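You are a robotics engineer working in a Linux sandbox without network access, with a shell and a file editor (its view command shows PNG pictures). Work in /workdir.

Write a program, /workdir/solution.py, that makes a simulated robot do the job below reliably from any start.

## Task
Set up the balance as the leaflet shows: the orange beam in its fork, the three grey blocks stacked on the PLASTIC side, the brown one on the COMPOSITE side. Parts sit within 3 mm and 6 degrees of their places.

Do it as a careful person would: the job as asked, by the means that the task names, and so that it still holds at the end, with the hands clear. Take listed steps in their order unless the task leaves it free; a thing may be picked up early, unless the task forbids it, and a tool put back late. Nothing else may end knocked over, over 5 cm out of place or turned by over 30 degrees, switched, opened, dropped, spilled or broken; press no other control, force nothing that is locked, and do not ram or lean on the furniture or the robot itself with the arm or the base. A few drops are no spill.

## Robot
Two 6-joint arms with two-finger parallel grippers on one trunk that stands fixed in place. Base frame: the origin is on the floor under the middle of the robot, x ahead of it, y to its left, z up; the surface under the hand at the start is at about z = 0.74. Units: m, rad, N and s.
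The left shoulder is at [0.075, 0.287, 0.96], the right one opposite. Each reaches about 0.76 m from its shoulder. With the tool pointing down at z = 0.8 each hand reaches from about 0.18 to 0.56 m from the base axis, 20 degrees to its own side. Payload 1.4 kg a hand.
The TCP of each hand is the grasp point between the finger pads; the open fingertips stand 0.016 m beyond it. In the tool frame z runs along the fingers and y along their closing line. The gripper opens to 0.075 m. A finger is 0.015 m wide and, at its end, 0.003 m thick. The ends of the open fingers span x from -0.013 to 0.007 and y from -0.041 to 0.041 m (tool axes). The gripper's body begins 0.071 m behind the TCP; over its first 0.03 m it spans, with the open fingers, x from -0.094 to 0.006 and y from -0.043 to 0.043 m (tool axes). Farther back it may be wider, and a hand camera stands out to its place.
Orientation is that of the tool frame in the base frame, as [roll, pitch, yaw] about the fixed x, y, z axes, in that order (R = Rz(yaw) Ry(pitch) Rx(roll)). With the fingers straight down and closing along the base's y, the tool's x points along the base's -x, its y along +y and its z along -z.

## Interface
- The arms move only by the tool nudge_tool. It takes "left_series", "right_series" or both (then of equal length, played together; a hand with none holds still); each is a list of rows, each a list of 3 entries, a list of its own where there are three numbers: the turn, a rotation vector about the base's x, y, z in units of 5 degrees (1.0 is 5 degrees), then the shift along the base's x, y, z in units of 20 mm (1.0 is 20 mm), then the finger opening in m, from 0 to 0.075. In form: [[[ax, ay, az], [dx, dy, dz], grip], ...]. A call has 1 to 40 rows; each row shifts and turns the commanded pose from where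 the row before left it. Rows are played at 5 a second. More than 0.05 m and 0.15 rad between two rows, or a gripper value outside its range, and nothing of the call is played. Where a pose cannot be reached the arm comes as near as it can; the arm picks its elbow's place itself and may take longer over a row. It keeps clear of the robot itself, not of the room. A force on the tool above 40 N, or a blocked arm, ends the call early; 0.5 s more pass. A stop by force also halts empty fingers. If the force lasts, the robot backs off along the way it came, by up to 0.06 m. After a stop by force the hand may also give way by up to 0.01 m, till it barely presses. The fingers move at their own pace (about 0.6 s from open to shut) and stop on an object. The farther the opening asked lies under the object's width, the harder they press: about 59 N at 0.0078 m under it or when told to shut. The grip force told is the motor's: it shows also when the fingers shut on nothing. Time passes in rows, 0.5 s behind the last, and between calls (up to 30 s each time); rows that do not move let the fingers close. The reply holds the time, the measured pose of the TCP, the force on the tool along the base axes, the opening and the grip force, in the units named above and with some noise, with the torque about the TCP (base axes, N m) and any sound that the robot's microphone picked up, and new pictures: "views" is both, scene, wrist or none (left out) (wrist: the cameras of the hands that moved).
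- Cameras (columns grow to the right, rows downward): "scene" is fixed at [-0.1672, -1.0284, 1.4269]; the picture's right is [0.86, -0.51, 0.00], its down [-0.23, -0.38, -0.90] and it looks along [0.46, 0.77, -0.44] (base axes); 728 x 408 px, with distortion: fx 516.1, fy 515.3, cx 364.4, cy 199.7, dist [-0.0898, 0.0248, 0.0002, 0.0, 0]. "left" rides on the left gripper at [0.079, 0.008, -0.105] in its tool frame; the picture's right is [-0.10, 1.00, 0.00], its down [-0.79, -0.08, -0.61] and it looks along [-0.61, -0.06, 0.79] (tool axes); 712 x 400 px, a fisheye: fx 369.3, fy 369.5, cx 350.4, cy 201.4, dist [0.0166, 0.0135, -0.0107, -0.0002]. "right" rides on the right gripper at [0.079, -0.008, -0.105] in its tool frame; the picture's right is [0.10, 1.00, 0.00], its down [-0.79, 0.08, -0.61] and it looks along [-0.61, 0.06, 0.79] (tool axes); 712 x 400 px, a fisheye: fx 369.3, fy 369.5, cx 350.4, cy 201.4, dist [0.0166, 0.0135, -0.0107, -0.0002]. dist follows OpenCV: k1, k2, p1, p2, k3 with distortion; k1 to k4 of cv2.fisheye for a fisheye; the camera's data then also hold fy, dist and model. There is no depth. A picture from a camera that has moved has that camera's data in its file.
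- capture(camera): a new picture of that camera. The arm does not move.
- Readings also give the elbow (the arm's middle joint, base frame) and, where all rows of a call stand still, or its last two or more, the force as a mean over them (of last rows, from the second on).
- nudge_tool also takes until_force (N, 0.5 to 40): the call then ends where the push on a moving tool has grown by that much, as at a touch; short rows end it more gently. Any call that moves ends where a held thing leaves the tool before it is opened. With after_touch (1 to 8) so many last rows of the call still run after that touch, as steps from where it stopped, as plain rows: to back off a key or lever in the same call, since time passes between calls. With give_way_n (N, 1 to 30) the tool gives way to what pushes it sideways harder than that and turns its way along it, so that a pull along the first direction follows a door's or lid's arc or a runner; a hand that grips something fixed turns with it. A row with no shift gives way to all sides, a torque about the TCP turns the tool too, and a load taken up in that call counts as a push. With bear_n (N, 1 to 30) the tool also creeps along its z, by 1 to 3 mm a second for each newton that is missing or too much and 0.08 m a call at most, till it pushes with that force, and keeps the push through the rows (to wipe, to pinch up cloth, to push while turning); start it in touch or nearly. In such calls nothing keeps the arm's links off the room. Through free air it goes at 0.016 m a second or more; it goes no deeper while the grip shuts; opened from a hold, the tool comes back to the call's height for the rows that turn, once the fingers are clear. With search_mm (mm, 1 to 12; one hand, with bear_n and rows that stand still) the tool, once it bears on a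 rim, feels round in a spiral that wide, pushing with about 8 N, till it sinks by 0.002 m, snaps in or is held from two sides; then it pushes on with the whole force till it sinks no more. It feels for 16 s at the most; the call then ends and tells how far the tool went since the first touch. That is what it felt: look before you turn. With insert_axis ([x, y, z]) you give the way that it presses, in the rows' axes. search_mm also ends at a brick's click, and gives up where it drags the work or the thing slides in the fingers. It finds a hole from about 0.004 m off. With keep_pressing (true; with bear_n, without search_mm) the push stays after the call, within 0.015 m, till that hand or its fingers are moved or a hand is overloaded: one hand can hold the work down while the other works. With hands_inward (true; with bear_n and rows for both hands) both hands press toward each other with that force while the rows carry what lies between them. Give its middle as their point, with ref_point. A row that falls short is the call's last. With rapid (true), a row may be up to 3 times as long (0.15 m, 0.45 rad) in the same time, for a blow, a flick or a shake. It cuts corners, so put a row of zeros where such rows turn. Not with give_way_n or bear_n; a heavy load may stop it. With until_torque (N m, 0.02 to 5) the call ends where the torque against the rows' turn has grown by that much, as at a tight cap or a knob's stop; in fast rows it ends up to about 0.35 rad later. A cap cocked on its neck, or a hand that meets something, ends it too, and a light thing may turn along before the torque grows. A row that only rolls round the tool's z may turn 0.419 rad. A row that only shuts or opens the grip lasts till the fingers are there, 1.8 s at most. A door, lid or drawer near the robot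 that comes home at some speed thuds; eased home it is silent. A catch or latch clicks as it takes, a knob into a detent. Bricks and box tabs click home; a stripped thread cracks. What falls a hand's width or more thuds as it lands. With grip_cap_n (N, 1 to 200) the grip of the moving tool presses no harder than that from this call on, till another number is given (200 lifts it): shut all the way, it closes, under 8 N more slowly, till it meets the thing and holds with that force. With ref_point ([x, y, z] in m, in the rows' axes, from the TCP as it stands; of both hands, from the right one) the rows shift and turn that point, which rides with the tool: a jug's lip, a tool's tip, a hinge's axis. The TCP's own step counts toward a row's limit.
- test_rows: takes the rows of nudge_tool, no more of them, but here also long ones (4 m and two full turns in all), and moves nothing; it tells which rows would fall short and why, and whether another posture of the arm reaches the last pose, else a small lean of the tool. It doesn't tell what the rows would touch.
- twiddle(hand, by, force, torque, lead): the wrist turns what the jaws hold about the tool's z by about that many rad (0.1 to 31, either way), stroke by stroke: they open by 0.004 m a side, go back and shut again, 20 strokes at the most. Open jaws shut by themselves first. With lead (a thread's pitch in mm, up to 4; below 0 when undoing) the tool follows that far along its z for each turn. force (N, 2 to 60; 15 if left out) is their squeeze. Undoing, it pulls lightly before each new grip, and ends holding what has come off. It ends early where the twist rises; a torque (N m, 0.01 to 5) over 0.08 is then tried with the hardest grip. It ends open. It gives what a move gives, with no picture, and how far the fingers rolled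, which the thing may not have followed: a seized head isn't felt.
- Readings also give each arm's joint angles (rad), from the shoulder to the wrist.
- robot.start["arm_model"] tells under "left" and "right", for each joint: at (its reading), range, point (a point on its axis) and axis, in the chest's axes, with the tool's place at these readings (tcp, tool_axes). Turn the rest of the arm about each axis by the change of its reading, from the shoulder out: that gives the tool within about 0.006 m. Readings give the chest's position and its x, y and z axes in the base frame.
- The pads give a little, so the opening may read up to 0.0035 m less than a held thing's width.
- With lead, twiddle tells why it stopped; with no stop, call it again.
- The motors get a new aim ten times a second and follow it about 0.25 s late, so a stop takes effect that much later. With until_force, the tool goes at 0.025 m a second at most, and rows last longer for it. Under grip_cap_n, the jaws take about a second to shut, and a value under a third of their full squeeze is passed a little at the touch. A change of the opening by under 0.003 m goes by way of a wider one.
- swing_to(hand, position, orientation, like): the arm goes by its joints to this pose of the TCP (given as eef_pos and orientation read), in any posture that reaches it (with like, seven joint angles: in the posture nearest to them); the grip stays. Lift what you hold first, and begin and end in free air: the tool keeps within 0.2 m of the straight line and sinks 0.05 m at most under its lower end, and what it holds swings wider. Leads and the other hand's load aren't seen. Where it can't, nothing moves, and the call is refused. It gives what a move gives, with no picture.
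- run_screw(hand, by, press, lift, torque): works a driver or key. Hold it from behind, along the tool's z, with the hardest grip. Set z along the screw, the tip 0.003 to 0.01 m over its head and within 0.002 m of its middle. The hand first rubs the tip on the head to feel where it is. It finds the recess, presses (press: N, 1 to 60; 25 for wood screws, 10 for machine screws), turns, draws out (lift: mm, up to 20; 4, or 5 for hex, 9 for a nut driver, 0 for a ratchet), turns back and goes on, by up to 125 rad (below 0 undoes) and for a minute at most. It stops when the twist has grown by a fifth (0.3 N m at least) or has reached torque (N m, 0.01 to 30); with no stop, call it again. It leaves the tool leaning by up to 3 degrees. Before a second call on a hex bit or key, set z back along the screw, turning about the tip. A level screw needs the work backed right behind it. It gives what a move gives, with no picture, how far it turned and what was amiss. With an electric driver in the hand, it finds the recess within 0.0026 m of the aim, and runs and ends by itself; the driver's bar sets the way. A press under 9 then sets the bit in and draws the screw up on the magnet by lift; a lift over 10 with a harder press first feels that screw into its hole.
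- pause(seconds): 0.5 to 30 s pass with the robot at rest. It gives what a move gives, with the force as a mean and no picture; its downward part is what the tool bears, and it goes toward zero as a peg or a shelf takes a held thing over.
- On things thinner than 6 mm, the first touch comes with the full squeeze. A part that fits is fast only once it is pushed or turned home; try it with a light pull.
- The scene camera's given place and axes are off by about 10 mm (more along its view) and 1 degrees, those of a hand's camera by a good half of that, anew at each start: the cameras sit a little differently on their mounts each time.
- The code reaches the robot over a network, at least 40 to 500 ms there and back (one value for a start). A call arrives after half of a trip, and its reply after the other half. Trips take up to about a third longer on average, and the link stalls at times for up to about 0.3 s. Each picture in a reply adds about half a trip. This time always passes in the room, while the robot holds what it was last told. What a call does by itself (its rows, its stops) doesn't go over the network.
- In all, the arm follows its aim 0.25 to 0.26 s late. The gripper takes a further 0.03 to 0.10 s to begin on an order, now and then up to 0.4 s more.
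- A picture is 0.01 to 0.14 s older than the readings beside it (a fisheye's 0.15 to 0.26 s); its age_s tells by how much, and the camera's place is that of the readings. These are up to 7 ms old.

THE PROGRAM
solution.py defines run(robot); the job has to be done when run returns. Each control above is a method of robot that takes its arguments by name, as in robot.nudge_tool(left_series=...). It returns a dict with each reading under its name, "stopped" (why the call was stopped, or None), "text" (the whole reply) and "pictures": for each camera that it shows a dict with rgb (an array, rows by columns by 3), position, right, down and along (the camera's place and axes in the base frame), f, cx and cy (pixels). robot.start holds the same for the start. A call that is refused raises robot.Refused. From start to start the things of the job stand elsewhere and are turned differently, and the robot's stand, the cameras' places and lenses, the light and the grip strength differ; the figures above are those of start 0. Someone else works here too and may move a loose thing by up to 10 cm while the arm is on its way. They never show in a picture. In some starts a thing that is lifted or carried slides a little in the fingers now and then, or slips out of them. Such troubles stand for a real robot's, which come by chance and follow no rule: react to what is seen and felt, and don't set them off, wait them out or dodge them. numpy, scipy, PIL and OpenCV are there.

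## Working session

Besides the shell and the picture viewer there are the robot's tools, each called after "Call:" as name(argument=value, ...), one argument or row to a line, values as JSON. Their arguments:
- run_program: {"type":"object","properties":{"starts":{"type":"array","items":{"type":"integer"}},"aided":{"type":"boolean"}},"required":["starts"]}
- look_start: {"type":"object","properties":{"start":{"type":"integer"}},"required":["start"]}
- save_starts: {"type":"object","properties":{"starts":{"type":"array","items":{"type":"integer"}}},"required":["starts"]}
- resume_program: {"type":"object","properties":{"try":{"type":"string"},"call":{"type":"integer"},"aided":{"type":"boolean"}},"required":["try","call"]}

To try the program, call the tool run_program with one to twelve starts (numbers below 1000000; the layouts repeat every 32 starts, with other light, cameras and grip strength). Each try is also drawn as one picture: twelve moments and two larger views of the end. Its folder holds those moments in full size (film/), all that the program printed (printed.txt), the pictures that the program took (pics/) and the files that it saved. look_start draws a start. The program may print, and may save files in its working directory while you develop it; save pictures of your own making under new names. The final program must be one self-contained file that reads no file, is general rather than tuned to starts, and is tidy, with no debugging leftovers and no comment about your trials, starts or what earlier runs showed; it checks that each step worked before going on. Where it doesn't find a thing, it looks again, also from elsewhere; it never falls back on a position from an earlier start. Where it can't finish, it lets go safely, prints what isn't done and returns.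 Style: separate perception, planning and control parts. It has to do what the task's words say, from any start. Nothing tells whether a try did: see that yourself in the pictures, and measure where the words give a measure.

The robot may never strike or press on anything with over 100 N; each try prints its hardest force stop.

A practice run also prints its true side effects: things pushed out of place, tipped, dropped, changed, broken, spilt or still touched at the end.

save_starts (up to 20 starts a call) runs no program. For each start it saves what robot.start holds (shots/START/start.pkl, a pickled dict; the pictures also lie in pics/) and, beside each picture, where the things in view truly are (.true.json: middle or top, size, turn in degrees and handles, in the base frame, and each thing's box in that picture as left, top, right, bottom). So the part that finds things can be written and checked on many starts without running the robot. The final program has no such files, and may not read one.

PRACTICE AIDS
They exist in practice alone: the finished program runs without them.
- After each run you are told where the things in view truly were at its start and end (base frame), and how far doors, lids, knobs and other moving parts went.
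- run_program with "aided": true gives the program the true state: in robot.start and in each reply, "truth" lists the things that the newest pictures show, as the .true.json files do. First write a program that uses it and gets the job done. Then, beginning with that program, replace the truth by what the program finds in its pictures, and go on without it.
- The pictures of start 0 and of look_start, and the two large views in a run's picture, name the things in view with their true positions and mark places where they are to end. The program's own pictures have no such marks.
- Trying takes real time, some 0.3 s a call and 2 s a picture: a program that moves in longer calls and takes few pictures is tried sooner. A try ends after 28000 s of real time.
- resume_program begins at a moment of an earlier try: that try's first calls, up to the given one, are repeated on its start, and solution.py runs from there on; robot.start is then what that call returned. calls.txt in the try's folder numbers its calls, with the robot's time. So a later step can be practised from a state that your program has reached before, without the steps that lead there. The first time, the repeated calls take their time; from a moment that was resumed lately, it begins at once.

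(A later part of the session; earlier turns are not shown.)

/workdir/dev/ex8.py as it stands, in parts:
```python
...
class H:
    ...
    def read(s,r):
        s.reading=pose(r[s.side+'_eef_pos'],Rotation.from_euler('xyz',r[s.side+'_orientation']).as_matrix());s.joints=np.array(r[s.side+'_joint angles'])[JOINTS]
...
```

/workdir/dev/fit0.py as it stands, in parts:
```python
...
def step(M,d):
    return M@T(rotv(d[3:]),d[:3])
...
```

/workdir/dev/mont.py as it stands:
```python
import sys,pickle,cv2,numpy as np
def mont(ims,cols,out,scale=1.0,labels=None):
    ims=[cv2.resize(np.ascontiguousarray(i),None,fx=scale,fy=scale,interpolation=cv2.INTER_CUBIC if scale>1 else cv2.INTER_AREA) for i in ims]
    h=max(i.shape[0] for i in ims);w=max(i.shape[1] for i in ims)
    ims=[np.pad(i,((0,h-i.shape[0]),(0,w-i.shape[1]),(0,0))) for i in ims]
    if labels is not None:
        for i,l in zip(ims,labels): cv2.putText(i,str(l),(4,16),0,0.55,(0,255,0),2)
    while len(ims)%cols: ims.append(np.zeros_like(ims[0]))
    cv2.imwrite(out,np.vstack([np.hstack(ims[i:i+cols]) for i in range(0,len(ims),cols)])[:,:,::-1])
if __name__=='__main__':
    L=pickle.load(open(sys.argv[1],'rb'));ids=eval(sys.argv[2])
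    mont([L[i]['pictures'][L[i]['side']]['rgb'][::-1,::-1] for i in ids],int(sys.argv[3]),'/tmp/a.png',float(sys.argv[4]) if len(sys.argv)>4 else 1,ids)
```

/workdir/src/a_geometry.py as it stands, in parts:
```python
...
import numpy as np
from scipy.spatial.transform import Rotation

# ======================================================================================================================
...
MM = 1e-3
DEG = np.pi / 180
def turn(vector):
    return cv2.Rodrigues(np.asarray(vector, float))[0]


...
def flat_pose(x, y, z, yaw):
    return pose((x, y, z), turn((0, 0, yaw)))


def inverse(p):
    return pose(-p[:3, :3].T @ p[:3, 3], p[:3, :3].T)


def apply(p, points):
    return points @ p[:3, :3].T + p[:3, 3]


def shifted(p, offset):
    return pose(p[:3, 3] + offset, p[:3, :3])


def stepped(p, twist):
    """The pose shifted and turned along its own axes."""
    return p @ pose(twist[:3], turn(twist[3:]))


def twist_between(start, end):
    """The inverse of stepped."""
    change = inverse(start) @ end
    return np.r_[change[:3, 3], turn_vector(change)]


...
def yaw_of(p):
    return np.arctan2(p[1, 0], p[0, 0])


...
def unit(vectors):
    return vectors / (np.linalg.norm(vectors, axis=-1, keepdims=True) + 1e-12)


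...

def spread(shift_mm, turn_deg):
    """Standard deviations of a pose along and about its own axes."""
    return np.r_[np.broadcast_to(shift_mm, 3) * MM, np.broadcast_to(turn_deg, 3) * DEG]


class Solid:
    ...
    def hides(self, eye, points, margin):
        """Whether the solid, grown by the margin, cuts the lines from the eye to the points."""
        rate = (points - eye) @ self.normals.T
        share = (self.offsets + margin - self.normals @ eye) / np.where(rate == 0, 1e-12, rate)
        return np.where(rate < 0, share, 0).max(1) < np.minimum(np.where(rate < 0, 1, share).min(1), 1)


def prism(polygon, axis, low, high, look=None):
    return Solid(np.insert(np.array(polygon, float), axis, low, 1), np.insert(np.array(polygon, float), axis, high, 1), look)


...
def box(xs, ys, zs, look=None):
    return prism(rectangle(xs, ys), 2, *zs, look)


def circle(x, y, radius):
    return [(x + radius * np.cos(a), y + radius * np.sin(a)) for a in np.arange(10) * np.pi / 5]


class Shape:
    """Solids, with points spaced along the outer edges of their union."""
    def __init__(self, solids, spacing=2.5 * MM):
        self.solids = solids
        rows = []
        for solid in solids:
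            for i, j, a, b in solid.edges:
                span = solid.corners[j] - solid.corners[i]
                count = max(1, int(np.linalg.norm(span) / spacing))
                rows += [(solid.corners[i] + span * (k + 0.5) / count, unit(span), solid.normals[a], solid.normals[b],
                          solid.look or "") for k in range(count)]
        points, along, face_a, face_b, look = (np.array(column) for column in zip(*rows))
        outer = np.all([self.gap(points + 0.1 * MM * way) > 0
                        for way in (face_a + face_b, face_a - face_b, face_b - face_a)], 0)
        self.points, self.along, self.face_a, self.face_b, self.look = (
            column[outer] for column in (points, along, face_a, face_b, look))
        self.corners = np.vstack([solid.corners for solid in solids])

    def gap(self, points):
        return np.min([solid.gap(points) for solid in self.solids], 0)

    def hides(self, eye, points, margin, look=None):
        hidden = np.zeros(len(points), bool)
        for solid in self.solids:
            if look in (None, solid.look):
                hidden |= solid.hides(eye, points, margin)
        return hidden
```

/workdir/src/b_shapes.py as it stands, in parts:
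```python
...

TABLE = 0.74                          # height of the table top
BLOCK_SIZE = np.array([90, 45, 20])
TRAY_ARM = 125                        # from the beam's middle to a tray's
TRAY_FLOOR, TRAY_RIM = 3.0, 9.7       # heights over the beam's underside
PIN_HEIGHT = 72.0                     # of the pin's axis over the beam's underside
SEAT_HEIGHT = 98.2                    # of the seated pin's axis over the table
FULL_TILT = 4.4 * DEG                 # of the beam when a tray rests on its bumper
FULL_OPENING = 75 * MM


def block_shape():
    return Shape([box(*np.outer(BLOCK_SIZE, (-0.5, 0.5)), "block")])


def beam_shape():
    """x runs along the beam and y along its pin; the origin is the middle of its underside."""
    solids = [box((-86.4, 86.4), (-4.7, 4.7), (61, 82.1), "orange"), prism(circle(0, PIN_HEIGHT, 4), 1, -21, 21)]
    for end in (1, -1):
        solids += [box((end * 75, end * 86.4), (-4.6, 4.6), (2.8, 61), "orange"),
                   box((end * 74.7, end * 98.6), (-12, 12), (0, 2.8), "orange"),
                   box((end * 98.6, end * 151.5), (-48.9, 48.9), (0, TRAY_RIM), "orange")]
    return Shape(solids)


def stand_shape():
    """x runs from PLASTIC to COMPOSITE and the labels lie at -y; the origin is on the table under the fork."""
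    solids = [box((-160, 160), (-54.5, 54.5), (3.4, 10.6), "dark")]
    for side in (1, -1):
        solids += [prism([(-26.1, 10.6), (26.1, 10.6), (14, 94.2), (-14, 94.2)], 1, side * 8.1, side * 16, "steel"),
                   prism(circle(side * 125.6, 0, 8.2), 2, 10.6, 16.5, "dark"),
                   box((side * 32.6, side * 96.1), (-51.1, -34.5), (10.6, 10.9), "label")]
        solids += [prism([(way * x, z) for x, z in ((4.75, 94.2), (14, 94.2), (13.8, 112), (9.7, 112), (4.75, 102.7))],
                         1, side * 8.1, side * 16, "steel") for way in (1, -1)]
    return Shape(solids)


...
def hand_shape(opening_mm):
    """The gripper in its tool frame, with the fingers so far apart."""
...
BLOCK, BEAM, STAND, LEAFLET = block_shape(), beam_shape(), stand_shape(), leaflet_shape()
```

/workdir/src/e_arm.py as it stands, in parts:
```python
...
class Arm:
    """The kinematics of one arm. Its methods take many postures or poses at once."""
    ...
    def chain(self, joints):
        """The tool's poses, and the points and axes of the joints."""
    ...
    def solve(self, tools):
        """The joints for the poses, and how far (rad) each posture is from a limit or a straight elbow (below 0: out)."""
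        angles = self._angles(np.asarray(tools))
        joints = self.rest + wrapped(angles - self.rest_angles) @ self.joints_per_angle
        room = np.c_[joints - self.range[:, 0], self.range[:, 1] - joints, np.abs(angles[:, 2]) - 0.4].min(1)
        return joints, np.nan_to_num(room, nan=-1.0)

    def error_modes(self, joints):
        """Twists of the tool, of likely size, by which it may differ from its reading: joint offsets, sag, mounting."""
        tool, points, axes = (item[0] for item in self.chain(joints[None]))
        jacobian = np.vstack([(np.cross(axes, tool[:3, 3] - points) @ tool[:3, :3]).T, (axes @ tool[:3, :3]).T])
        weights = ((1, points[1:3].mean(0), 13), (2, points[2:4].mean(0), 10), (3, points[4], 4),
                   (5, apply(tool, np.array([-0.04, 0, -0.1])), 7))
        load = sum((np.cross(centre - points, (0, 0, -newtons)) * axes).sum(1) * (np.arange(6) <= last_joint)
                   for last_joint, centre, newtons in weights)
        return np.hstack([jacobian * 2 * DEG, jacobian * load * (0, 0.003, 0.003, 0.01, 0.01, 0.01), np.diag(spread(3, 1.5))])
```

View /tmp/a.png

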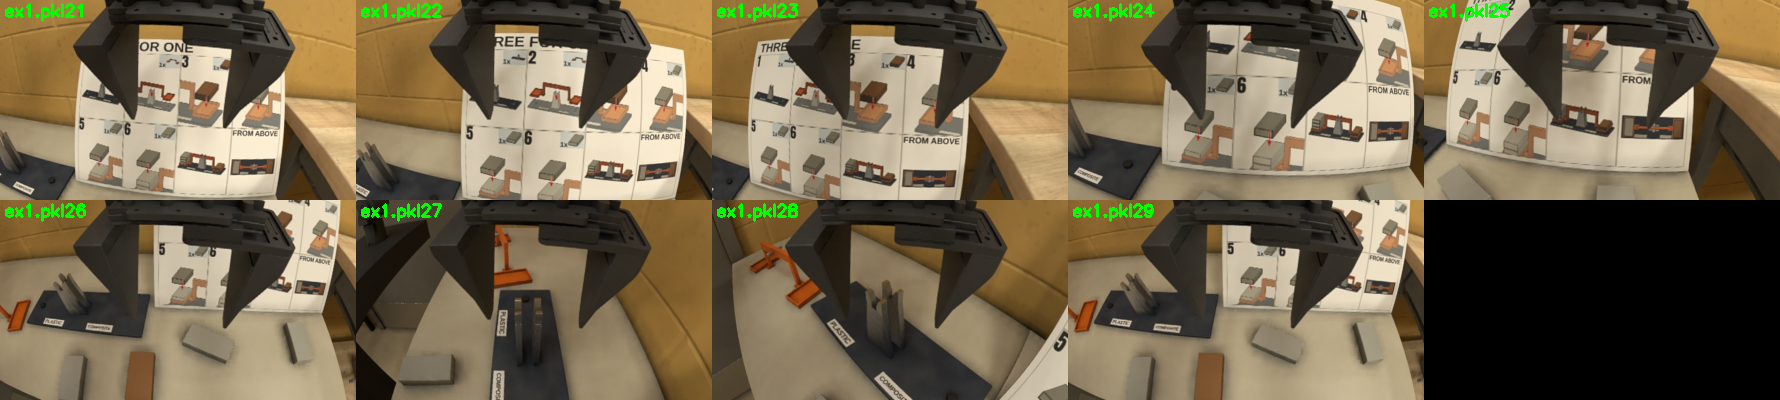

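```bash
cd /workdir && python - <<'E'
import re
s=open('src/a_geometry.py').read()
s=s.replace('''from scipy.spatial.transform import Rotation
''','''from scipy.linalg import block_diag
from scipy.spatial.transform import Rotation
''')
s=s.replace('''def spread(shift_mm, turn_deg):
    """Standard deviations of a pose along and about its own axes."""
    return np.r_[np.broadcast_to(shift_mm, 3) * MM, np.broadcast_to(turn_deg, 3) * DEG]
''','''def twist(shift_mm, turn_deg=0):
    return np.r_[np.broadcast_to(shift_mm, 3) * MM, np.broadcast_to(turn_deg, 3) * DEG]


def spread(shift_mm, turn_deg):
    """The covariance of a pose, from its standard deviations along and about its own axes."""
    return np.diag(twist(shift_mm, turn_deg) ** 2)
''')
s=s.replace('''        self.corners = np.vstack([solid.corners for solid in solids])
''','''        self.corners = np.vstack([solid.corners for solid in solids])
        self.low, self.high = self.corners.min(0), self.corners.max(0)

    def on_table(self, x, y, yaw):
        return flat_pose(x, y, TABLE - self.low[2], yaw)
''')
s=s.replace('''def stepped(p, twist):
    """The pose shifted and turned along its own axes."""
    return p @ pose(twist[:3], turn(twist[3:]))''','''def stepped(p, step):
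    """The pose shifted and turned along its own axes."""
    return p @ pose(step[:3], turn(step[3:]))''')
s+='''

class Body:
    """A shape at a pose that is given in its parent's frame, or with no parent in the room's."""

    def __init__(self, shape, local, parent=None, name=""):
        self.shape, self.local, self.parent, self.name = shape, local, parent, name

    @property
    def pose(self):
        return self.parent.pose @ self.local if self.parent else self.local

    @property
    def lineage(self):
        return [self] + (self.parent.lineage if self.parent else [])

    def attach(self, parent):
        self.local, self.parent = inverse(parent.pose) @ self.pose if parent else self.pose, parent
'''
open('src/a_geometry.py','w').write(s)

s=open('src/b_shapes.py').read()
a=s.index('TABLE = 0.74');b=s.index('def stand_shape')
s=s[:a]+'''TABLE = 0.74                          # height of the table top
BLOCK_SIZE = np.array([90, 45, 20])
TRAY_ARM = 125                        # from the beam's pin to the middle of a tray
TRAY_FLOOR, TRAY_RIM = -69.0, -62.3   # heights from the pin's axis
SEAT_HEIGHT = 98.2                    # of the seated pin's axis over the table
FULL_TILT = 4.4                       # degrees, of the beam when a tray rests on its bumper
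FULL_OPENING = 75 * MM


def block_shape():
    return Shape([box(*np.outer(BLOCK_SIZE, (-0.5, 0.5)), "block")])


def beam_shape():
    """x runs along the beam and y along its pin; the origin is the middle of the pin."""
    solids = [box((-86.4, 86.4), (-4.7, 4.7), (-11, 10.1), "orange"), prism(circle(0, 0, 4), 1, -21, 21)]
    for end in (1, -1):
        solids += [box((end * 75, end * 86.4), (-4.6, 4.6), (-69.2, -11), "orange"),
                   box((end * 74.7, end * 98.6), (-12, 12), (-72, -69.2), "orange"),
                   box((end * 98.6, end * 151.5), (-48.9, 48.9), (-72, TRAY_RIM), "orange")]
    return Shape(solids)


'''+s[b:]
open('src/b_shapes.py','w').write(s)
E
cat > src/c_camera.py <<'E'


# ======================================================================================================================
# Perception: fitting the known shapes to the edges in a hand camera's picture
# ======================================================================================================================

class View:
    """A fisheye picture with its lens model, taken by a camera that is a Body fixed to a hand."""

    def __init__(self, picture, camera):
        self.camera = camera
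        self.focal = np.array([picture["f"], picture["fy"]])
        self.centre = np.array([picture["cx"], picture["cy"]])
        self.lens = np.array(picture["dist"])
        self.rgb = cv2.GaussianBlur(picture["rgb"].astype(np.float32), (0, 0), 0.7)
        self.size = np.array(self.rgb.shape[1::-1])
        self.rgb *= 160 / max(np.percentile(self.rgb, 85), 30)

    def project(self, points):
        """The pixels of points in the camera's frame."""
        radius = np.hypot(points[..., 0], points[..., 1]) + 1e-12
        angle = np.arctan2(radius, points[..., 2])
        square = np.minimum(angle ** 2, 2.0)
        bent = angle * (1 + square * np.polyval(self.lens[::-1], square))
        return points[..., :2] * (bent / radius)[..., None] * self.focal + self.centre

    def frame_of(self, body):
        return inverse(self.camera.pose) @ body.pose

    def contains(self, pixels, border=4):
        return ((pixels > border) & (pixels < self.size - 1 - border)).all(-1)

    def colours(self, pixels):
        pixels = pixels.astype(np.float32)
        return cv2.remap(self.rgb, pixels[..., 0], pixels[..., 1], cv2.INTER_LINEAR, borderMode=cv2.BORDER_REPLICATE)

    def unhidden(self, body, points, bodies):
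        """Which of these points on the body lie in the picture with nothing before them."""
        shown = self.contains(self.project(apply(self.frame_of(body), points)))
        for other in bodies:
            if other is not body and shown.any():
                margin = 1.0 * MM if self.camera.parent in other.lineage else -0.2 * MM
                shown[shown] = ~other.shape.hides(inverse(self.frame_of(other))[:3, 3],
                                                  apply(inverse(other.pose) @ body.pose, points[shown]), margin)
        return shown


# The mix of red, green and blue that rises from the inside of an outline to its outside.
EDGE_MIX = {"orange": (-0.3, 0.5, 0.5), "dark": (0.4, 0.4, 0.2), "label": (-0.3, -0.4, -0.3)}


def visible_edges(view, body, bodies):
    """The body's edge points that the picture should show, with their pixels and outward directions."""
    shape, at = body.shape, view.frame_of(body)
    eye = inverse(at)[:3, 3]
    sight = unit(eye - shape.points)
    facing = np.array([(sight * shape.face_a).sum(1), (sight * shape.face_b).sum(1)])
    outline = facing.min(0) < 0
    crease = (facing.min(0) > 0.12) & (shape.look == "block")
    index = np.flatnonzero((shape.look != "") & (facing.max(0) > 0) & (outline | crease)
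                           & (np.abs((sight * shape.along).sum(1)) < 0.97))
    index = index[view.unhidden(body, shape.points[index], bodies)]
    index = index[~shape.hides(eye, shape.points[index], -0.2 * MM)]
    points = shape.points[index]
    outward = unit(np.cross(shape.along[index], sight[index]))
    outward *= np.sign((outward * (shape.face_a + shape.face_b)[index]).sum(1))[:, None]
    against_itself = shape.hides(eye, eye + 3 * (points + 1.0 * MM * outward - eye), 0, look="orange")
    index, points, outward = index[~against_itself], points[~against_itself], outward[~against_itself]
    pixels = view.project(apply(at, points))
    tangent = unit(view.project(apply(at, points + 0.1 * MM * shape.along[index])) - pixels)
    normal = tangent[:, ::-1] * (-1, 1)
    normal *= np.sign((normal * (view.project(apply(at, points + 0.1 * MM * outward)) - pixels)).sum(1))[:, None]
    return index, pixels, normal


def find_edges(view, looks, pixels, normals, reach):
    """Searches along each normal for the picture's edge: how far off it lies, and how much it counts."""
    offsets = np.arange(-reach - 1, reach + 1.01, 0.5)
    line = pixels[:, None] + offsets[None, :, None] * normals[:, None]
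    profile = np.mean([view.colours(line + k * normals[:, None, ::-1] * (-1, 1)) for k in (-1, 0, 1)], 0)
    slope = (profile[:, 3:] - profile[:, :-3]) / 1.5
    rise = np.sqrt(slope.mean(2) ** 2 + 2 * (slope[..., 0] - slope[..., 2]) ** 2)
    for look, mix in EDGE_MIX.items():
        rise[looks == look] = slope[looks == look] @ np.float32(mix)
    offsets = (offsets[3:] + offsets[:-3]) / 2
    middle = rise[:, 1:-1]
    peak = (middle > rise[:, :-2]) & (middle >= rise[:, 2:]) & (middle > 1.5)
    merit = np.where(peak, np.sqrt(np.clip(middle, 0, 25)) * np.exp(-0.5 * (offsets[1:-1] / (0.6 * reach)) ** 2), 0)
    best, rows = merit.argmax(1) + 1, np.arange(len(pixels))
    before, top, after = rise[rows, best - 1], rise[rows, best], rise[rows, best + 1]
    found = offsets[best] + 0.25 * np.clip((before - after) / np.minimum(before - 2 * top + after, -1e-6), -1, 1)
    return found, np.where(merit.max(1) > 0, np.clip(top / 8, 0, 1), 0)


class Fit:
    """Moves the bodies that have a prior (a local pose and its covariance) till the targets' edges lie on the picture's.

    seen: how many edge points of each target are in view; match: the share of them that lie on an edge of the picture.
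    """

    def __init__(self, view, targets, bodies, priors, reaches):
        self.view, self.priors = view, priors
        self.slots = {body: slice(6 * k, 6 * k + 6) for k, body in enumerate(priors)}
        self.stiffness = block_diag(*[np.linalg.inv(covariance) for _, covariance in priors.values()])
        self.seen, self.match = dict.fromkeys(targets, 0), dict.fromkeys(targets, 0.0)
        for reach in reaches:
            pairs = []
            for body in targets:
                index, pixels, normals = visible_edges(view, body, bodies)
                self.seen[body], self.match[body] = len(index), 0.0
                if len(index):
                    found, weights = find_edges(view, body.shape.look[index], pixels, normals, reach)
                    pairs.append((body, body.shape.points[index], pixels + found[:, None] * normals, normals, weights))
            for _ in range(3):
                hessian = self._step(pairs, 0.25 * reach)
        self.covariance = {body: np.linalg.inv(hessian)[slot, slot] for body, slot in self.slots.items()}
        self.poses = {body: body.local for body in priors}
        self.merit = sum(self.seen[body] * (self.match[body] - 0.4) for body in targets)

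    def _step(self, pairs, scale):
        view, hessian = self.view, self.stiffness.copy()
        gradient = hessian @ np.concatenate([twist_between(mean, body.local) for body, (mean, _) in self.priors.items()])
        for body, points, goals, normals, weights in pairs:
            placed = apply(view.frame_of(body), points)
            pixels = view.project(placed)
            miss = ((pixels - goals) * normals).sum(1)
            pull = np.stack([((view.project(placed + 1e-5 * axis) - pixels) * normals).sum(1) / 1e-5
                             for axis in np.eye(3)], 1)
            jacobian = np.zeros((len(points), len(hessian)))
            for node, slot in self.slots.items():
                sign = (node in body.lineage) - (node in view.camera.lineage)
                if sign:
                    frame = view.frame_of(node)
                    own = pull @ frame[:3, :3]
                    jacobian[:, slot] = sign * np.c_[own, np.cross(apply(inverse(frame), placed), own)]
            trust = weights / (1 + (miss / scale) ** 2) / max(1.0, scale) ** 2
            hessian += jacobian.T @ (jacobian * trust[:, None])
            gradient += jacobian.T @ (trust * miss)
            self.match[body] = np.mean((weights > 0) & (np.abs(miss) < 1.0))
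        change = -np.linalg.solve(hessian, gradient)
        for body, slot in self.slots.items():
            body.local = stepped(body.local, change[slot])
        return hessian


def set_poses(poses):
    for body, local in poses.items():
        body.local = local
E
python - <<'E'
s=open('/workdir/src/e_arm.py').read()
a=s.index('    def error_modes')
s=s[:a]+'''    def strayed(self, reading, errors):
        """The tool's true pose for each row of errors: joint offsets, sag, the tool's mounting, the arm's place."""
        joints = self.solve([reading])[0]
        tool, points, axes = (item[0] for item in self.chain(joints))
        weights = ((1, points[1:3].mean(0), 13), (2, points[2:4].mean(0), 10), (3, points[4], 4),
                   (5, apply(tool, np.array([-0.04, 0, -0.1])), 7))
        load = sum((np.cross(centre - points, (0, 0, -newtons)) * axes).sum(1) * (np.arange(6) <= last_joint)
                   for last_joint, centre, newtons in weights)
        tools = self.chain(joints + errors[:, :6] + errors[:, 6:12] * load)[0]
        return [shifted(stepped(tool, error[12:18]), (*error[18:], 0)) for tool, error in zip(tools, errors)]


class Calibration:
    """What the pictures have taught about the difference between an arm's reading and its tool's true pose."""

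    SIZES = np.r_[np.full(6, 2 * DEG), 0, 0.003, 0.003, 0.01, 0.01, 0.01, twist(3, 1.5), 0.01, 0.01]
    UNEXPLAINED = spread(1.0, 0.25)

    def __init__(self, arm):
        self.arm = arm
        self.errors, self.covariance = np.zeros(len(self.SIZES)), np.diag(self.SIZES ** 2)
        self.remainder = np.zeros(6)  # what the errors left unexplained in the last picture

    def tool(self, reading):
        return stepped(self.arm.strayed(reading, self.errors[None])[0], self.remainder)

    def reading(self, tool, guess):
        """The reading at which the tool truly has this pose."""
        for _ in range(4):
            guess = tool @ inverse(self.tool(guess)) @ guess
        return guess

    def _linearised(self, reading):
        tool, *nudged = self.arm.strayed(reading, self.errors + 1e-5 * np.eye(len(self.errors) + 1, len(self.errors), -1))
        slopes = np.array([twist_between(tool, other) for other in nudged]).T / 1e-5
        return tool, slopes, slopes @ self.covariance @ slopes.T + self.UNEXPLAINED

    def prior(self, reading):
        tool, _, covariance = self._linearised(reading)
        return tool, covariance

    def learn(self, reading, seen, seen_covariance):
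        tool, slopes, covariance = self._linearised(reading)
        gain = self.covariance @ slopes.T @ np.linalg.inv(covariance)
        self.errors = self.errors + gain @ twist_between(tool, seen)
        self.covariance = self.covariance - gain @ (covariance - seen_covariance) @ gain.T
        self.remainder = twist_between(self.arm.strayed(reading, self.errors[None])[0], seen)
'''
open('/workdir/src/e_arm.py','w').write(s)
E
cat > dev/dbg.py <<'E'
import sys,pickle,glob,os,time
sys.path.insert(0,'/workdir/dev')
from mont import mont
import numpy as np,cv2
np.set_printoptions(precision=2,suppress=True,linewidth=200)
G={}
def load(upto='z'):
    names=[n for n in sorted(os.listdir('/workdir/src')) if n[0]<=upto]
    src=''.join(open(f'/workdir/src/{n}').read() for n in names);open('/tmp/lib.py','w').write(src)
    exec(compile(src,'/tmp/lib.py','exec'),G);return G
def overlay(view,bodies,z=2,crop=None,gamma=0.8,reach=2):
    im=cv2.resize(np.clip(255*(view.rgb.clip(0)/255.)**gamma,0,255).astype(np.uint8),None,fx=z,fy=z,interpolation=cv2.INTER_CUBIC);U=[]
    for b in bodies:
        idx,u,n=G['visible_edges'](view,b,bodies)
        if not len(idx): continue
        f,w=G['find_edges'](view,b.shape.look[idx],u,n,reach)
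        u=(u+.5)*z-.5
        if crop is b or (isinstance(crop,list) and b in crop): U.append(u)
        for p,ok in zip(u,(w>0)&(np.abs(f)<1)): cv2.circle(im,(int(p[0]*16),int(p[1]*16)),int(6+3*z),(0,255,0) if ok else (255,0,255),-1,cv2.LINE_AA,4)
    if U:
        U=np.vstack(U);a=np.maximum(U.min(0)-20,0).astype(int);b=(U.max(0)+20).astype(int);im=im[a[1]:b[1],a[0]:b[0]]
    return im[::-1,::-1]
def campose(pic):
    from scipy.spatial.transform import Rotation
    M=np.eye(4);M[:3,:3]=Rotation.from_matrix(np.array([pic['right'],pic['down'],pic['along']]).T).as_matrix();M[:3,3]=pic['position'];return M
def toolpose(r,side):
    from scipy.spatial.transform import Rotation
    M=np.eye(4);M[:3,:3]=Rotation.from_euler('xyz',r[side+'_orientation']).as_matrix();M[:3,3]=r[side+'_eef_pos'];return M
def mmdeg(t): return np.r_[t[:3]*1e3,np.degrees(t[3:])]
E
cat > /tmp/v.py <<'E'
import sys;sys.path.insert(0,'dev')
from dbg import *
globals().update(load())
ims=[];lab=[]
for s in (0,3,8,10,13,17,20,21,23,25,28,31):
    L,st,th=pickle.load(open(f'runs/011_start{s}/ex8.pkl','rb'))
    for i in (2,5): ims.append(L[i]['pictures'][L[i]['side']]['rgb'][::-1,::-1]);lab.append(f'{s}')
mont(ims,4,'/tmp/a.png',0.6,lab)
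E
python /tmp/v.py
```

```text
(no output)
```

View /tmp/a.png

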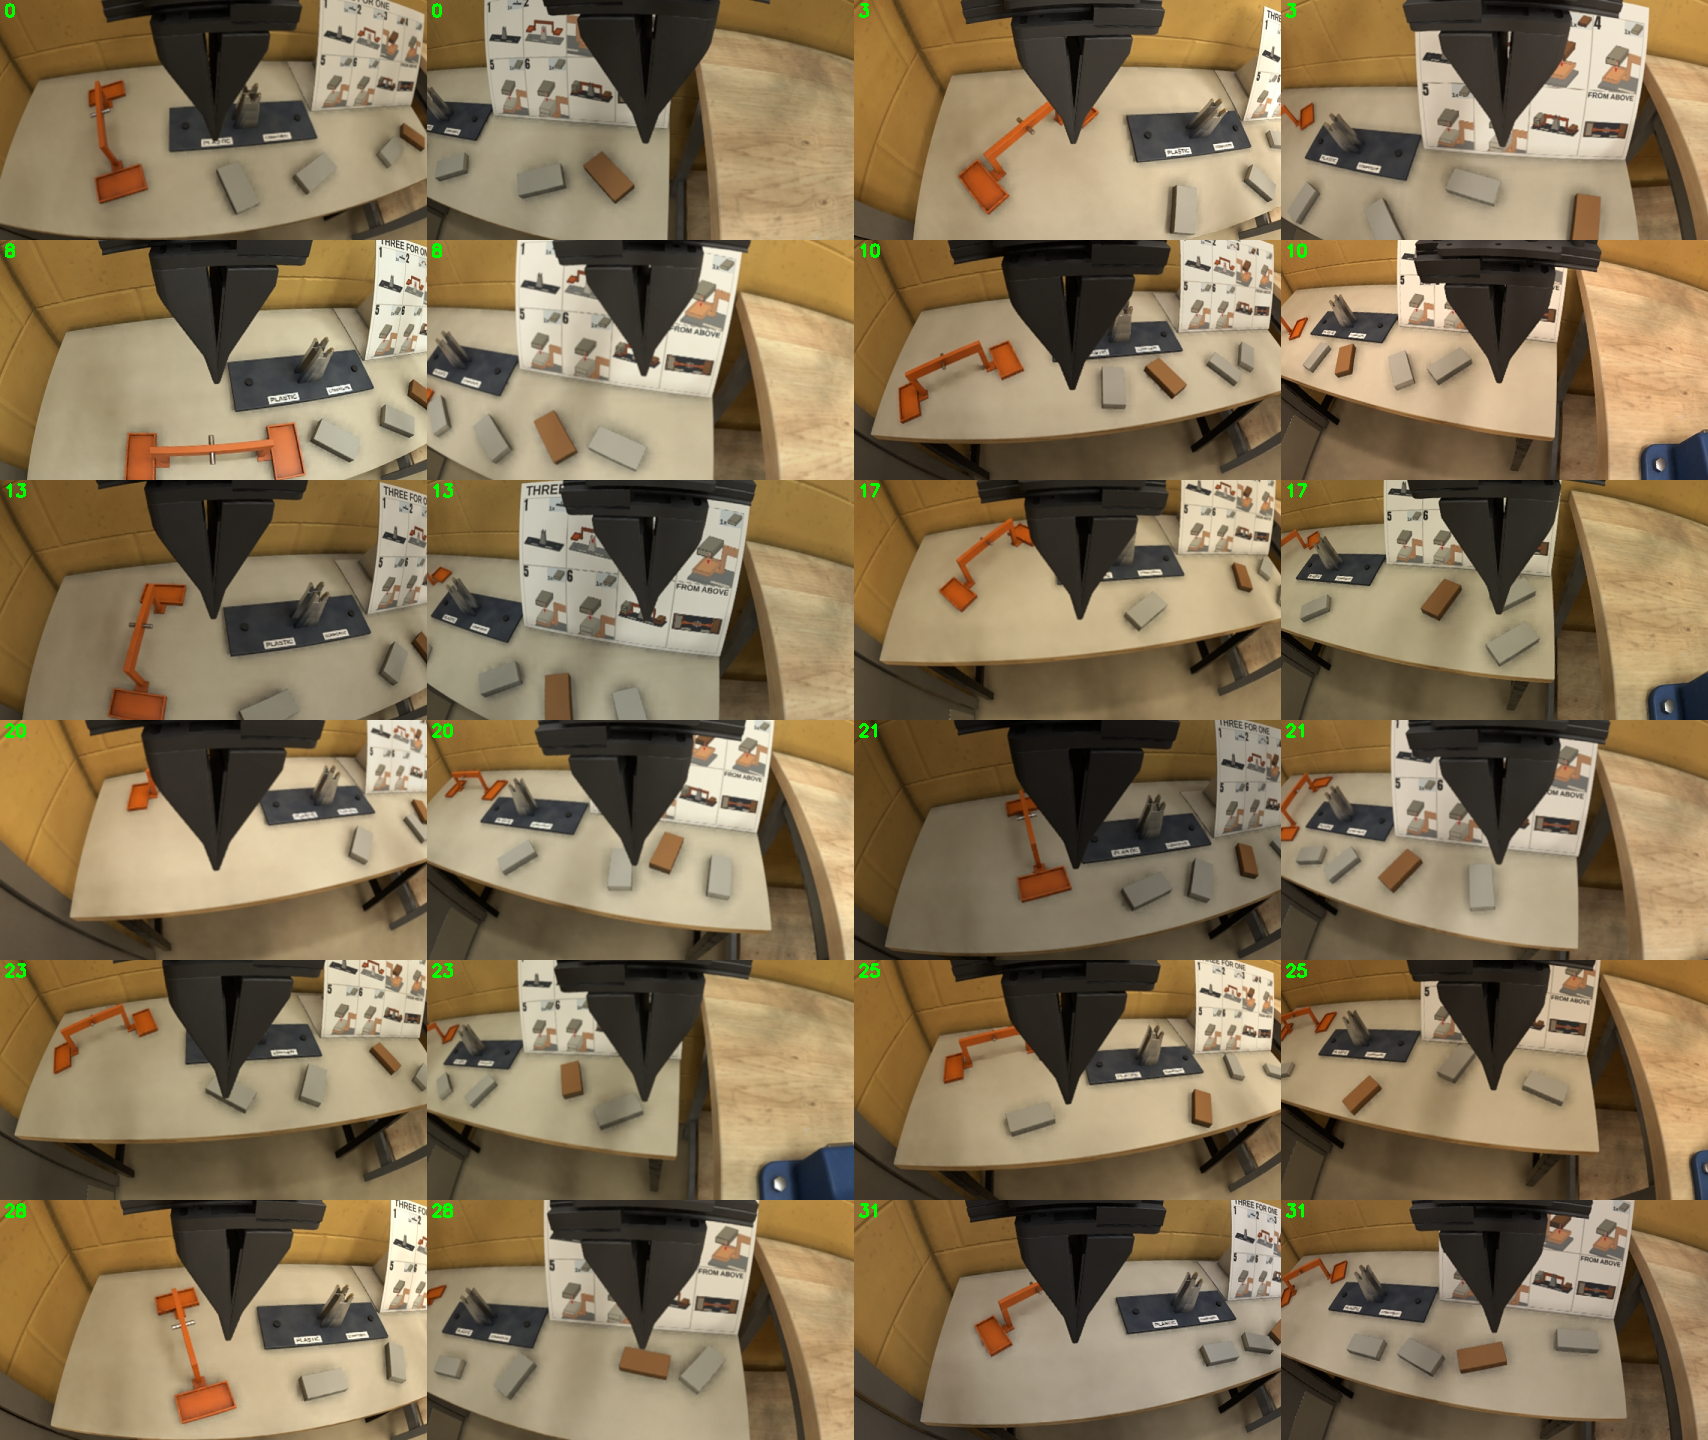

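```bash
cd /workdir && python - <<'E'
s=open('src/c_camera.py').read()
s=s.replace('''        self.rgb *= 160 / max(np.percentile(self.rgb, 85), 30)
''','''        sample = self.rgb[::4, ::4].reshape(-1, 3) + 1
        bright = sample[sample[:, 1] >= 0.6 * np.percentile(sample[:, 1], 90)]
        blueness = bright[:, 2] / bright[:, 0]
        self.rgb *= NEUTRAL / np.median(bright[blueness >= np.percentile(blueness, 60)], 0)
''')
s=s.replace('''class View:''','''NEUTRAL = 160  # the level to which the table's colour is brought in all three channels


class View:''')
open('src/c_camera.py','w').write(s)
E
cat > src/d_search.py <<'E'


# ======================================================================================================================
# Perception: searching a picture for things that lie on the table
# ======================================================================================================================

def patch(xs, ys):
    """Points (m) that fill a rectangle or a line given in mm."""
    xs, ys = (np.linspace(a, b, int(abs(b - a)) + 1) for a, b in (xs, ys))
    return np.stack(np.meshgrid(xs, ys), -1).reshape(-1, 2) * MM


def mirrored(*patches):
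    return np.vstack([points * (x, y) for points in patches for x in (1, -1) for y in (1, -1)])


# What each thing shows when seen from above: (cue, height over the table in mm, points, weight).
MARKS = {
    BLOCK: [("edge along x", 20, mirrored(patch((0, 40), (22.5, 22.5))), 0.5),
            ("edge along y", 20, mirrored(patch((45, 45), (0, 18))), 0.5),
            ("edge", 20, mirrored(patch((0, 36), (0, 14))), -0.7)],
    BEAM: [("orange", 8, mirrored(patch((102, 148), (0, 45))), 0.7),
           ("orange", 76, mirrored(patch((0, 80), (0, 4))), 0.3),
           ("orange", 8, mirrored(patch((160, 170), (0, 60)), patch((100, 160), (58, 68))), -0.4)],
    STAND: [("navy", 10, mirrored(patch((0, 155), (0, 50))), 1.0),
            ("navy", 10, mirrored(patch((0, 190), (65, 85)), patch((170, 190), (0, 65))), -0.7)],
    LEAFLET: [("edge along x", 0, patch((-205, 205), (0, 0)), 0.4)]
    + [("edge along y", height, np.vstack([patch((x, x), (0.47 * height - 5, 0.47 * height + 5)) for x in (-210, 210)]), 0.15)
       for height in (15, 45, 75, 105)],
}


class TopView:
    """The picture as it would lie on level planes over the table, without what the known bodies hide."""

    CELL = 2.5 * MM
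    XS, YS = np.arange(0.15, 0.98, CELL), np.arange(-0.8, 0.85, CELL)

    def __init__(self, view, bodies):
        self.view = view
        self.free = np.ones(view.rgb.shape[:2], np.float32)
        for body in bodies:
            for solid in body.shape.solids:
                dense = np.vstack([np.linspace(solid.corners[i], solid.corners[j], 6) for i, j, _, _ in solid.edges])
                placed = apply(view.frame_of(body), dense)
                if (placed[:, 2] > 0).any():
                    hull = cv2.convexHull(view.project(placed[placed[:, 2] > 0]).astype(np.int32))
                    cv2.fillConvexPoly(self.free, hull, 0)
        self.free = cv2.erode(self.free, np.ones((7, 7)))
        self.layer = functools.cache(self._layer)

    def _layer(self, height):
        grid = np.stack(np.meshgrid(self.XS, self.YS, [TABLE + height * MM], indexing="ij"), -1)[:, :, 0]
        pixels = self.view.project(apply(inverse(self.view.camera.pose), grid)).astype(np.float32)
        valid = cv2.erode(cv2.remap(self.free, pixels, None, cv2.INTER_NEAREST), np.ones((3, 3)))
        rgb = self.view.colours(pixels) + 5
        shade = np.log(rgb.mean(2))
        return rgb, valid, [cv2.Sobel(shade, -1, 1 - axis, axis, scale=1 / 8) for axis in (1, 0)]

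    def cue(self, name, height, yaw):
        rgb, valid, (slope_x, slope_y) = self.layer(height)
        red, green, blue = np.moveaxis(rgb, 2, 0)
        if name == "orange":
            return valid * np.clip(((red - green) / (red + green) - 0.2) / 0.1, -0.3, 1)
        if name == "navy":
            return valid * np.clip(np.minimum(blue / red - 1.1, 0.6 - green / NEUTRAL) / 0.12, -0.3, 1)
        if name == "edge":
            return valid * np.clip(np.hypot(slope_x, slope_y) / 0.03 - 0.3, 0, 1)
        across = yaw + (np.pi / 2 if name == "edge along x" else 0)
        slope = np.abs(slope_x * np.float32(np.cos(across)) + slope_y * np.float32(np.sin(across)))
        return valid * cv2.dilate(np.clip((slope - 0.5 * np.hypot(slope_x, slope_y)) / 0.012, 0, 1), np.ones((2, 2)))

    def candidates(self, shape, yaws, count, least=0.35):
        """The poses on the table at which the shape's marks fit best."""
        scores = []
        for yaw in yaws:
            score = 0
            for name, height, points, weight in MARKS[shape]:
                cells = np.round(points @ turn((0, 0, yaw))[:2, :2].T / self.CELL).astype(int)
                half = np.abs(cells).max()
                kernel = np.zeros((2 * half + 1, 2 * half + 1), np.float32)
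                np.add.at(kernel, tuple((cells + half).T), weight / len(points))
                score = score + cv2.filter2D(self.cue(name, height, yaw), -1, kernel, borderType=cv2.BORDER_CONSTANT)
            scores.append(score)
        best, found = np.max(scores, 0), []
        while len(found) < count and best.max() > least:
            i, j = np.unravel_index(best.argmax(), best.shape)
            found.append(shape.on_table(self.XS[i], self.YS[j], yaws[np.argmax([score[i, j] for score in scores])]))
            cv2.circle(best, (int(j), int(i)), 6, -1, -1)
        return found


def block_colour(view, block, bodies):
    """"grey" or "brown" by the block's upper face, None where that is not plainly one of them."""
    points = np.insert(mirrored(patch((0, 36), (0, 15)))[::23], 2, block.shape.high[2], 1)
    points = points[view.unhidden(block, points, bodies)]
    if len(points) < 20:
        return None
    colours = view.colours(view.project(apply(view.frame_of(block), points))[None])[0]
    red, green, blue = np.median(colours, 0)
    if np.percentile(np.abs(colours[:, 1] - green), 90) > 0.12 * green or green < 0.25 * NEUTRAL:
        return None
    warmth = (red - blue) / (red + blue)
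    return "grey" if abs(warmth) < 0.1 else "brown" if 0.17 < warmth < 0.45 else None
E
cat > dev/s1.py <<'E'
from dbg import *
globals().update(load())
class Eye:
    def __init__(s,st,side):
        s.side=side;s.arm=Arm(st,side);s.cal=Calibration(s.arm);s.tool=Body(hand_shape(75),np.eye(4));s.nom=inverse(toolpose(st,side))@campose(st['pictures'][side]);s.cam=Body(None,s.nom,s.tool);s.known=False
    def view(s,l):
        p=l['pictures'][s.side];s.reading=campose(p)@inverse(s.nom);s.tool.shape=hand_shape(round(l['opening']*1e3));s.tool.local=s.cal.tool(s.reading);return View(p,s.cam)
    def mount(s,v):
        fits=[]
        for dx in(-6,0,6):
            for dy in (-6,0,6):
                s.cam.local=stepped(s.nom,twist((dx,dy,0)));fits.append(Fit(v,[s.tool],[s.tool],{s.cam:(s.nom,spread((3.5,3.5,6),0.35))},(14,8,5,3,2)))
        f=max(fits,key=lambda f:f.merit);set_poses(f.poses);return f
if __name__=='__main__':
  for s in (0,3,8,10,13,17,20,21,23,25,28,31):
    L,st,th=pickle.load(open(f'runs/011_start{s}/ex8.pkl','rb'))
    E={k:Eye(st,k) for k in('left','right')}
    for k,e in E.items():
        for l in [dict(st,opening=0.075)]+[l for l in L if l['side']==k and l['opening']>0][:3]:
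            f=e.mount(e.view(l));print(s,k,l.get('tag'),mmdeg(twist_between(e.nom,e.cam.local)),f.seen[e.tool],round(f.match[e.tool],2))
E
time python dev/s1.py | head -48
```

```text
0 left None [-2.44 -1.67 -5.25 -0.    0.38  0.43] 120 0.95
0 left park [-2.32 -1.59 -5.4   0.01  0.33  0.4 ] 120 0.93
0 left stand [-2.54 -1.64 -6.66 -0.06  0.41  0.42] 120 0.97
0 left stand [-2.45 -1.63 -6.52 -0.03  0.37  0.4 ] 120 0.92
0 right None [ 0.83 -1.94 11.26 -0.13  0.21  0.18] 124 0.85
0 right park [ 1.13 -2.08 11.42 -0.16  0.12  0.25] 124 0.73
0 right plastic block [ 0.95 -1.94 11.24 -0.12  0.18  0.21] 124 0.86
3 left None [ 1.15  0.01 -4.14 -0.04  0.11  0.27] 120 0.94
3 left park [ 1.2   0.   -4.09 -0.03  0.1   0.29] 120 0.93
3 left stand [ 1.16 -0.02 -4.08 -0.04  0.11  0.28] 120 0.93
3 left stand [ 1.14 -0.02 -4.06 -0.03  0.12  0.28] 120 0.92
3 right None [1.92 2.06 3.98 0.11 0.55 0.64] 120 0.83
3 right park [2.05 2.07 3.96 0.12 0.51 0.67] 120 0.88
3 right stand [2.01 2.12 3.79 0.12 0.52 0.65] 120 0.89
3 right stand [2.06 2.15 3.79 0.13 0.5  0.66] 120 0.88
8 left None [-0.12 -1.16  2.83 -0.32  0.08  0.15] 122 0.82
8 left park [-0.06 -1.15  2.73 -0.34  0.09  0.22] 122 0.93
8 left stand [ 0.01 -1.13  2.7  -0.33  0.07  0.24] 122 0.92
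8 left stand [-0.04 -1.24  2.88 -0.35  0.09  0.23] 122 0.91
8 right None [ 0.44 -4.24 -3.66  0.21  0.33  0.54] 122 0.86
8 right park [ 0.54 -4.16 -3.32  0.3   0.29  0.5 ] 122 0.87
8 right stand [ 0.21 -4.2  -3.53  0.25  0.41  0.48] 122 0.93
8 right stand [ 0.25 -4.22 -3.58  0.23  0.39  0.5 ] 122 0.93
10 left None [0.69 4.16 4.05 0.02 0.39 0.3 ] 120 0.91
10 left park [0.77 4.12 4.06 0.   0.36 0.3 ] 120 0.94
10 left stand [ 0.64  4.11  3.38 -0.05  0.42  0.31] 120 0.92
10 left plastic block [ 0.7   4.12  3.43 -0.04  0.39  0.28] 120 0.9
10 right None [  0.71   0.88 -12.18  -0.15   0.49   0.39] 118 0.91
10 right park [  1.03   1.04 -12.19  -0.1    0.38   0.4 ] 118 0.86
10 right plastic block [  1.02   1.03 -12.81  -0.09   0.37   0.41] 118 0.88
10 right plastic block [  0.83   0.93 -12.74  -0.14   0.45   0.41] 118 0.91
13 left None [-2.93 -2.35  3.61  0.05 -0.03 -0.05] 124 0.83
13 left park [-2.94 -2.15  3.42  0.12 -0.01 -0.  ] 124 0.94
13 left stand [-2.85 -2.11  3.34  0.14 -0.03  0.03] 124 0.94
13 left stand [-2.86 -2.2   3.37  0.09 -0.02  0.04] 124 0.9
13 right None [ 2.18  0.31 -7.22  0.05  0.3  -0.04] 120 0.87
13 right park [ 2.24  0.25 -6.96  0.06  0.27 -0.05] 120 0.85
13 right stand [ 2.19  0.32 -7.23  0.06  0.29 -0.05] 120 0.94
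13 right stand [ 2.19  0.33 -7.24  0.06  0.29 -0.05] 120 0.93
17 left None [ 5.16 -1.68 -9.67  0.21  0.44 -0.02] 120 0.93
17 left park [ 5.28 -1.64 -9.86  0.19  0.39  0.01] 120 0.94
17 left stand [ 5.15 -1.68 -9.88  0.16  0.45  0.02] 120 0.95
17 left orange beam [ 5.19 -1.64 -9.83  0.19  0.44  0.02] 120 0.96
17 right None [ 0.24 -6.73 -1.4  -0.34  0.22  0.63] 124 0.81
17 right park [ 0.45 -6.67 -1.22 -0.28  0.16  0.7 ] 124 0.84
17 right composite block [ 0.26 -6.83 -1.82 -0.34  0.22  0.65] 124 0.9
20 left None [-0.41  5.33 11.65  0.47 -0.13 -0.01] 122 0.91
20 left park [-0.62  5.43 11.41  0.46 -0.04 -0.03] 122 0.89
real	0m27.292s
user	0m26.683s
sys	0m0.271s
```

```bash
cd /workdir && cat > dev/s2.py <<'E'
from s1 import *
def onetable(b,sp=(6,6,0.1),yaw=5): return b.shape.on_table(*b.local[:2,3],yaw_of(b.local)),spread(sp,(0.05,0.05,yaw))
ims=[];lab=[]
for s in eval(sys.argv[1]):
    L,st,th=pickle.load(open(f'runs/011_start{s}/ex8.pkl','rb'))
    E={k:Eye(st,k) for k in('left','right')}
    for k,e in E.items(): e.mount(e.view([l for l in L if l['side']==k][0]))
    for i,l in enumerate(L[:8]):
        e=E[l['side']];v=e.view(l);t=time.time()
        top=TopView(v,[e.tool]);C=top.candidates(STAND,np.arange(0,180,10)*DEG,1,0.15)
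        if not C: print(s,i,'none');continue
        fits=[];t0=e.tool.local
        for flip in(0,np.pi):
            b=Body(STAND,stepped(C[0],np.r_[0,0,0,0,0,flip]));e.tool.local=t0
            f=Fit(v,[b],[b,e.tool],{e.tool:e.cal.prior(e.reading),b:onetable(b,(30,30,.1),10)},(16,12,8,5,3,2,2));fits.append((f.merit,f,b))
        fits.sort(key=lambda x:-x[0]);_,f,b=fits[0];set_poses(f.poses)
        S=[x for x in th if 'stand' in x['name']][0]
        print(s,i,[(x[1].seen[x[2]],round(float(x[1].match[x[2]]),2)) for x in fits],(b.local[:2,3]-S['centre'][:2])*1e3,round(yaw_of(b.local)/DEG,1),round(time.time()-t,1))
        if f.match[b]<0.7: ims.append(overlay(v,[b,e.tool],1));lab.append(f'{s} {i}')
if ims: mont(ims[:12],3,'/tmp/a.png',0.8,lab[:12])
E
python dev/s2.py "(0,3,8,10,13,17)" > /tmp/o1 & python dev/s2.py "(20,21,23,25,28,31)" > /tmp/o2; wait; paste /tmp/o1 /tmp/o2 | column -t -s $'\t'
```

```text
bash: column: command not found
```

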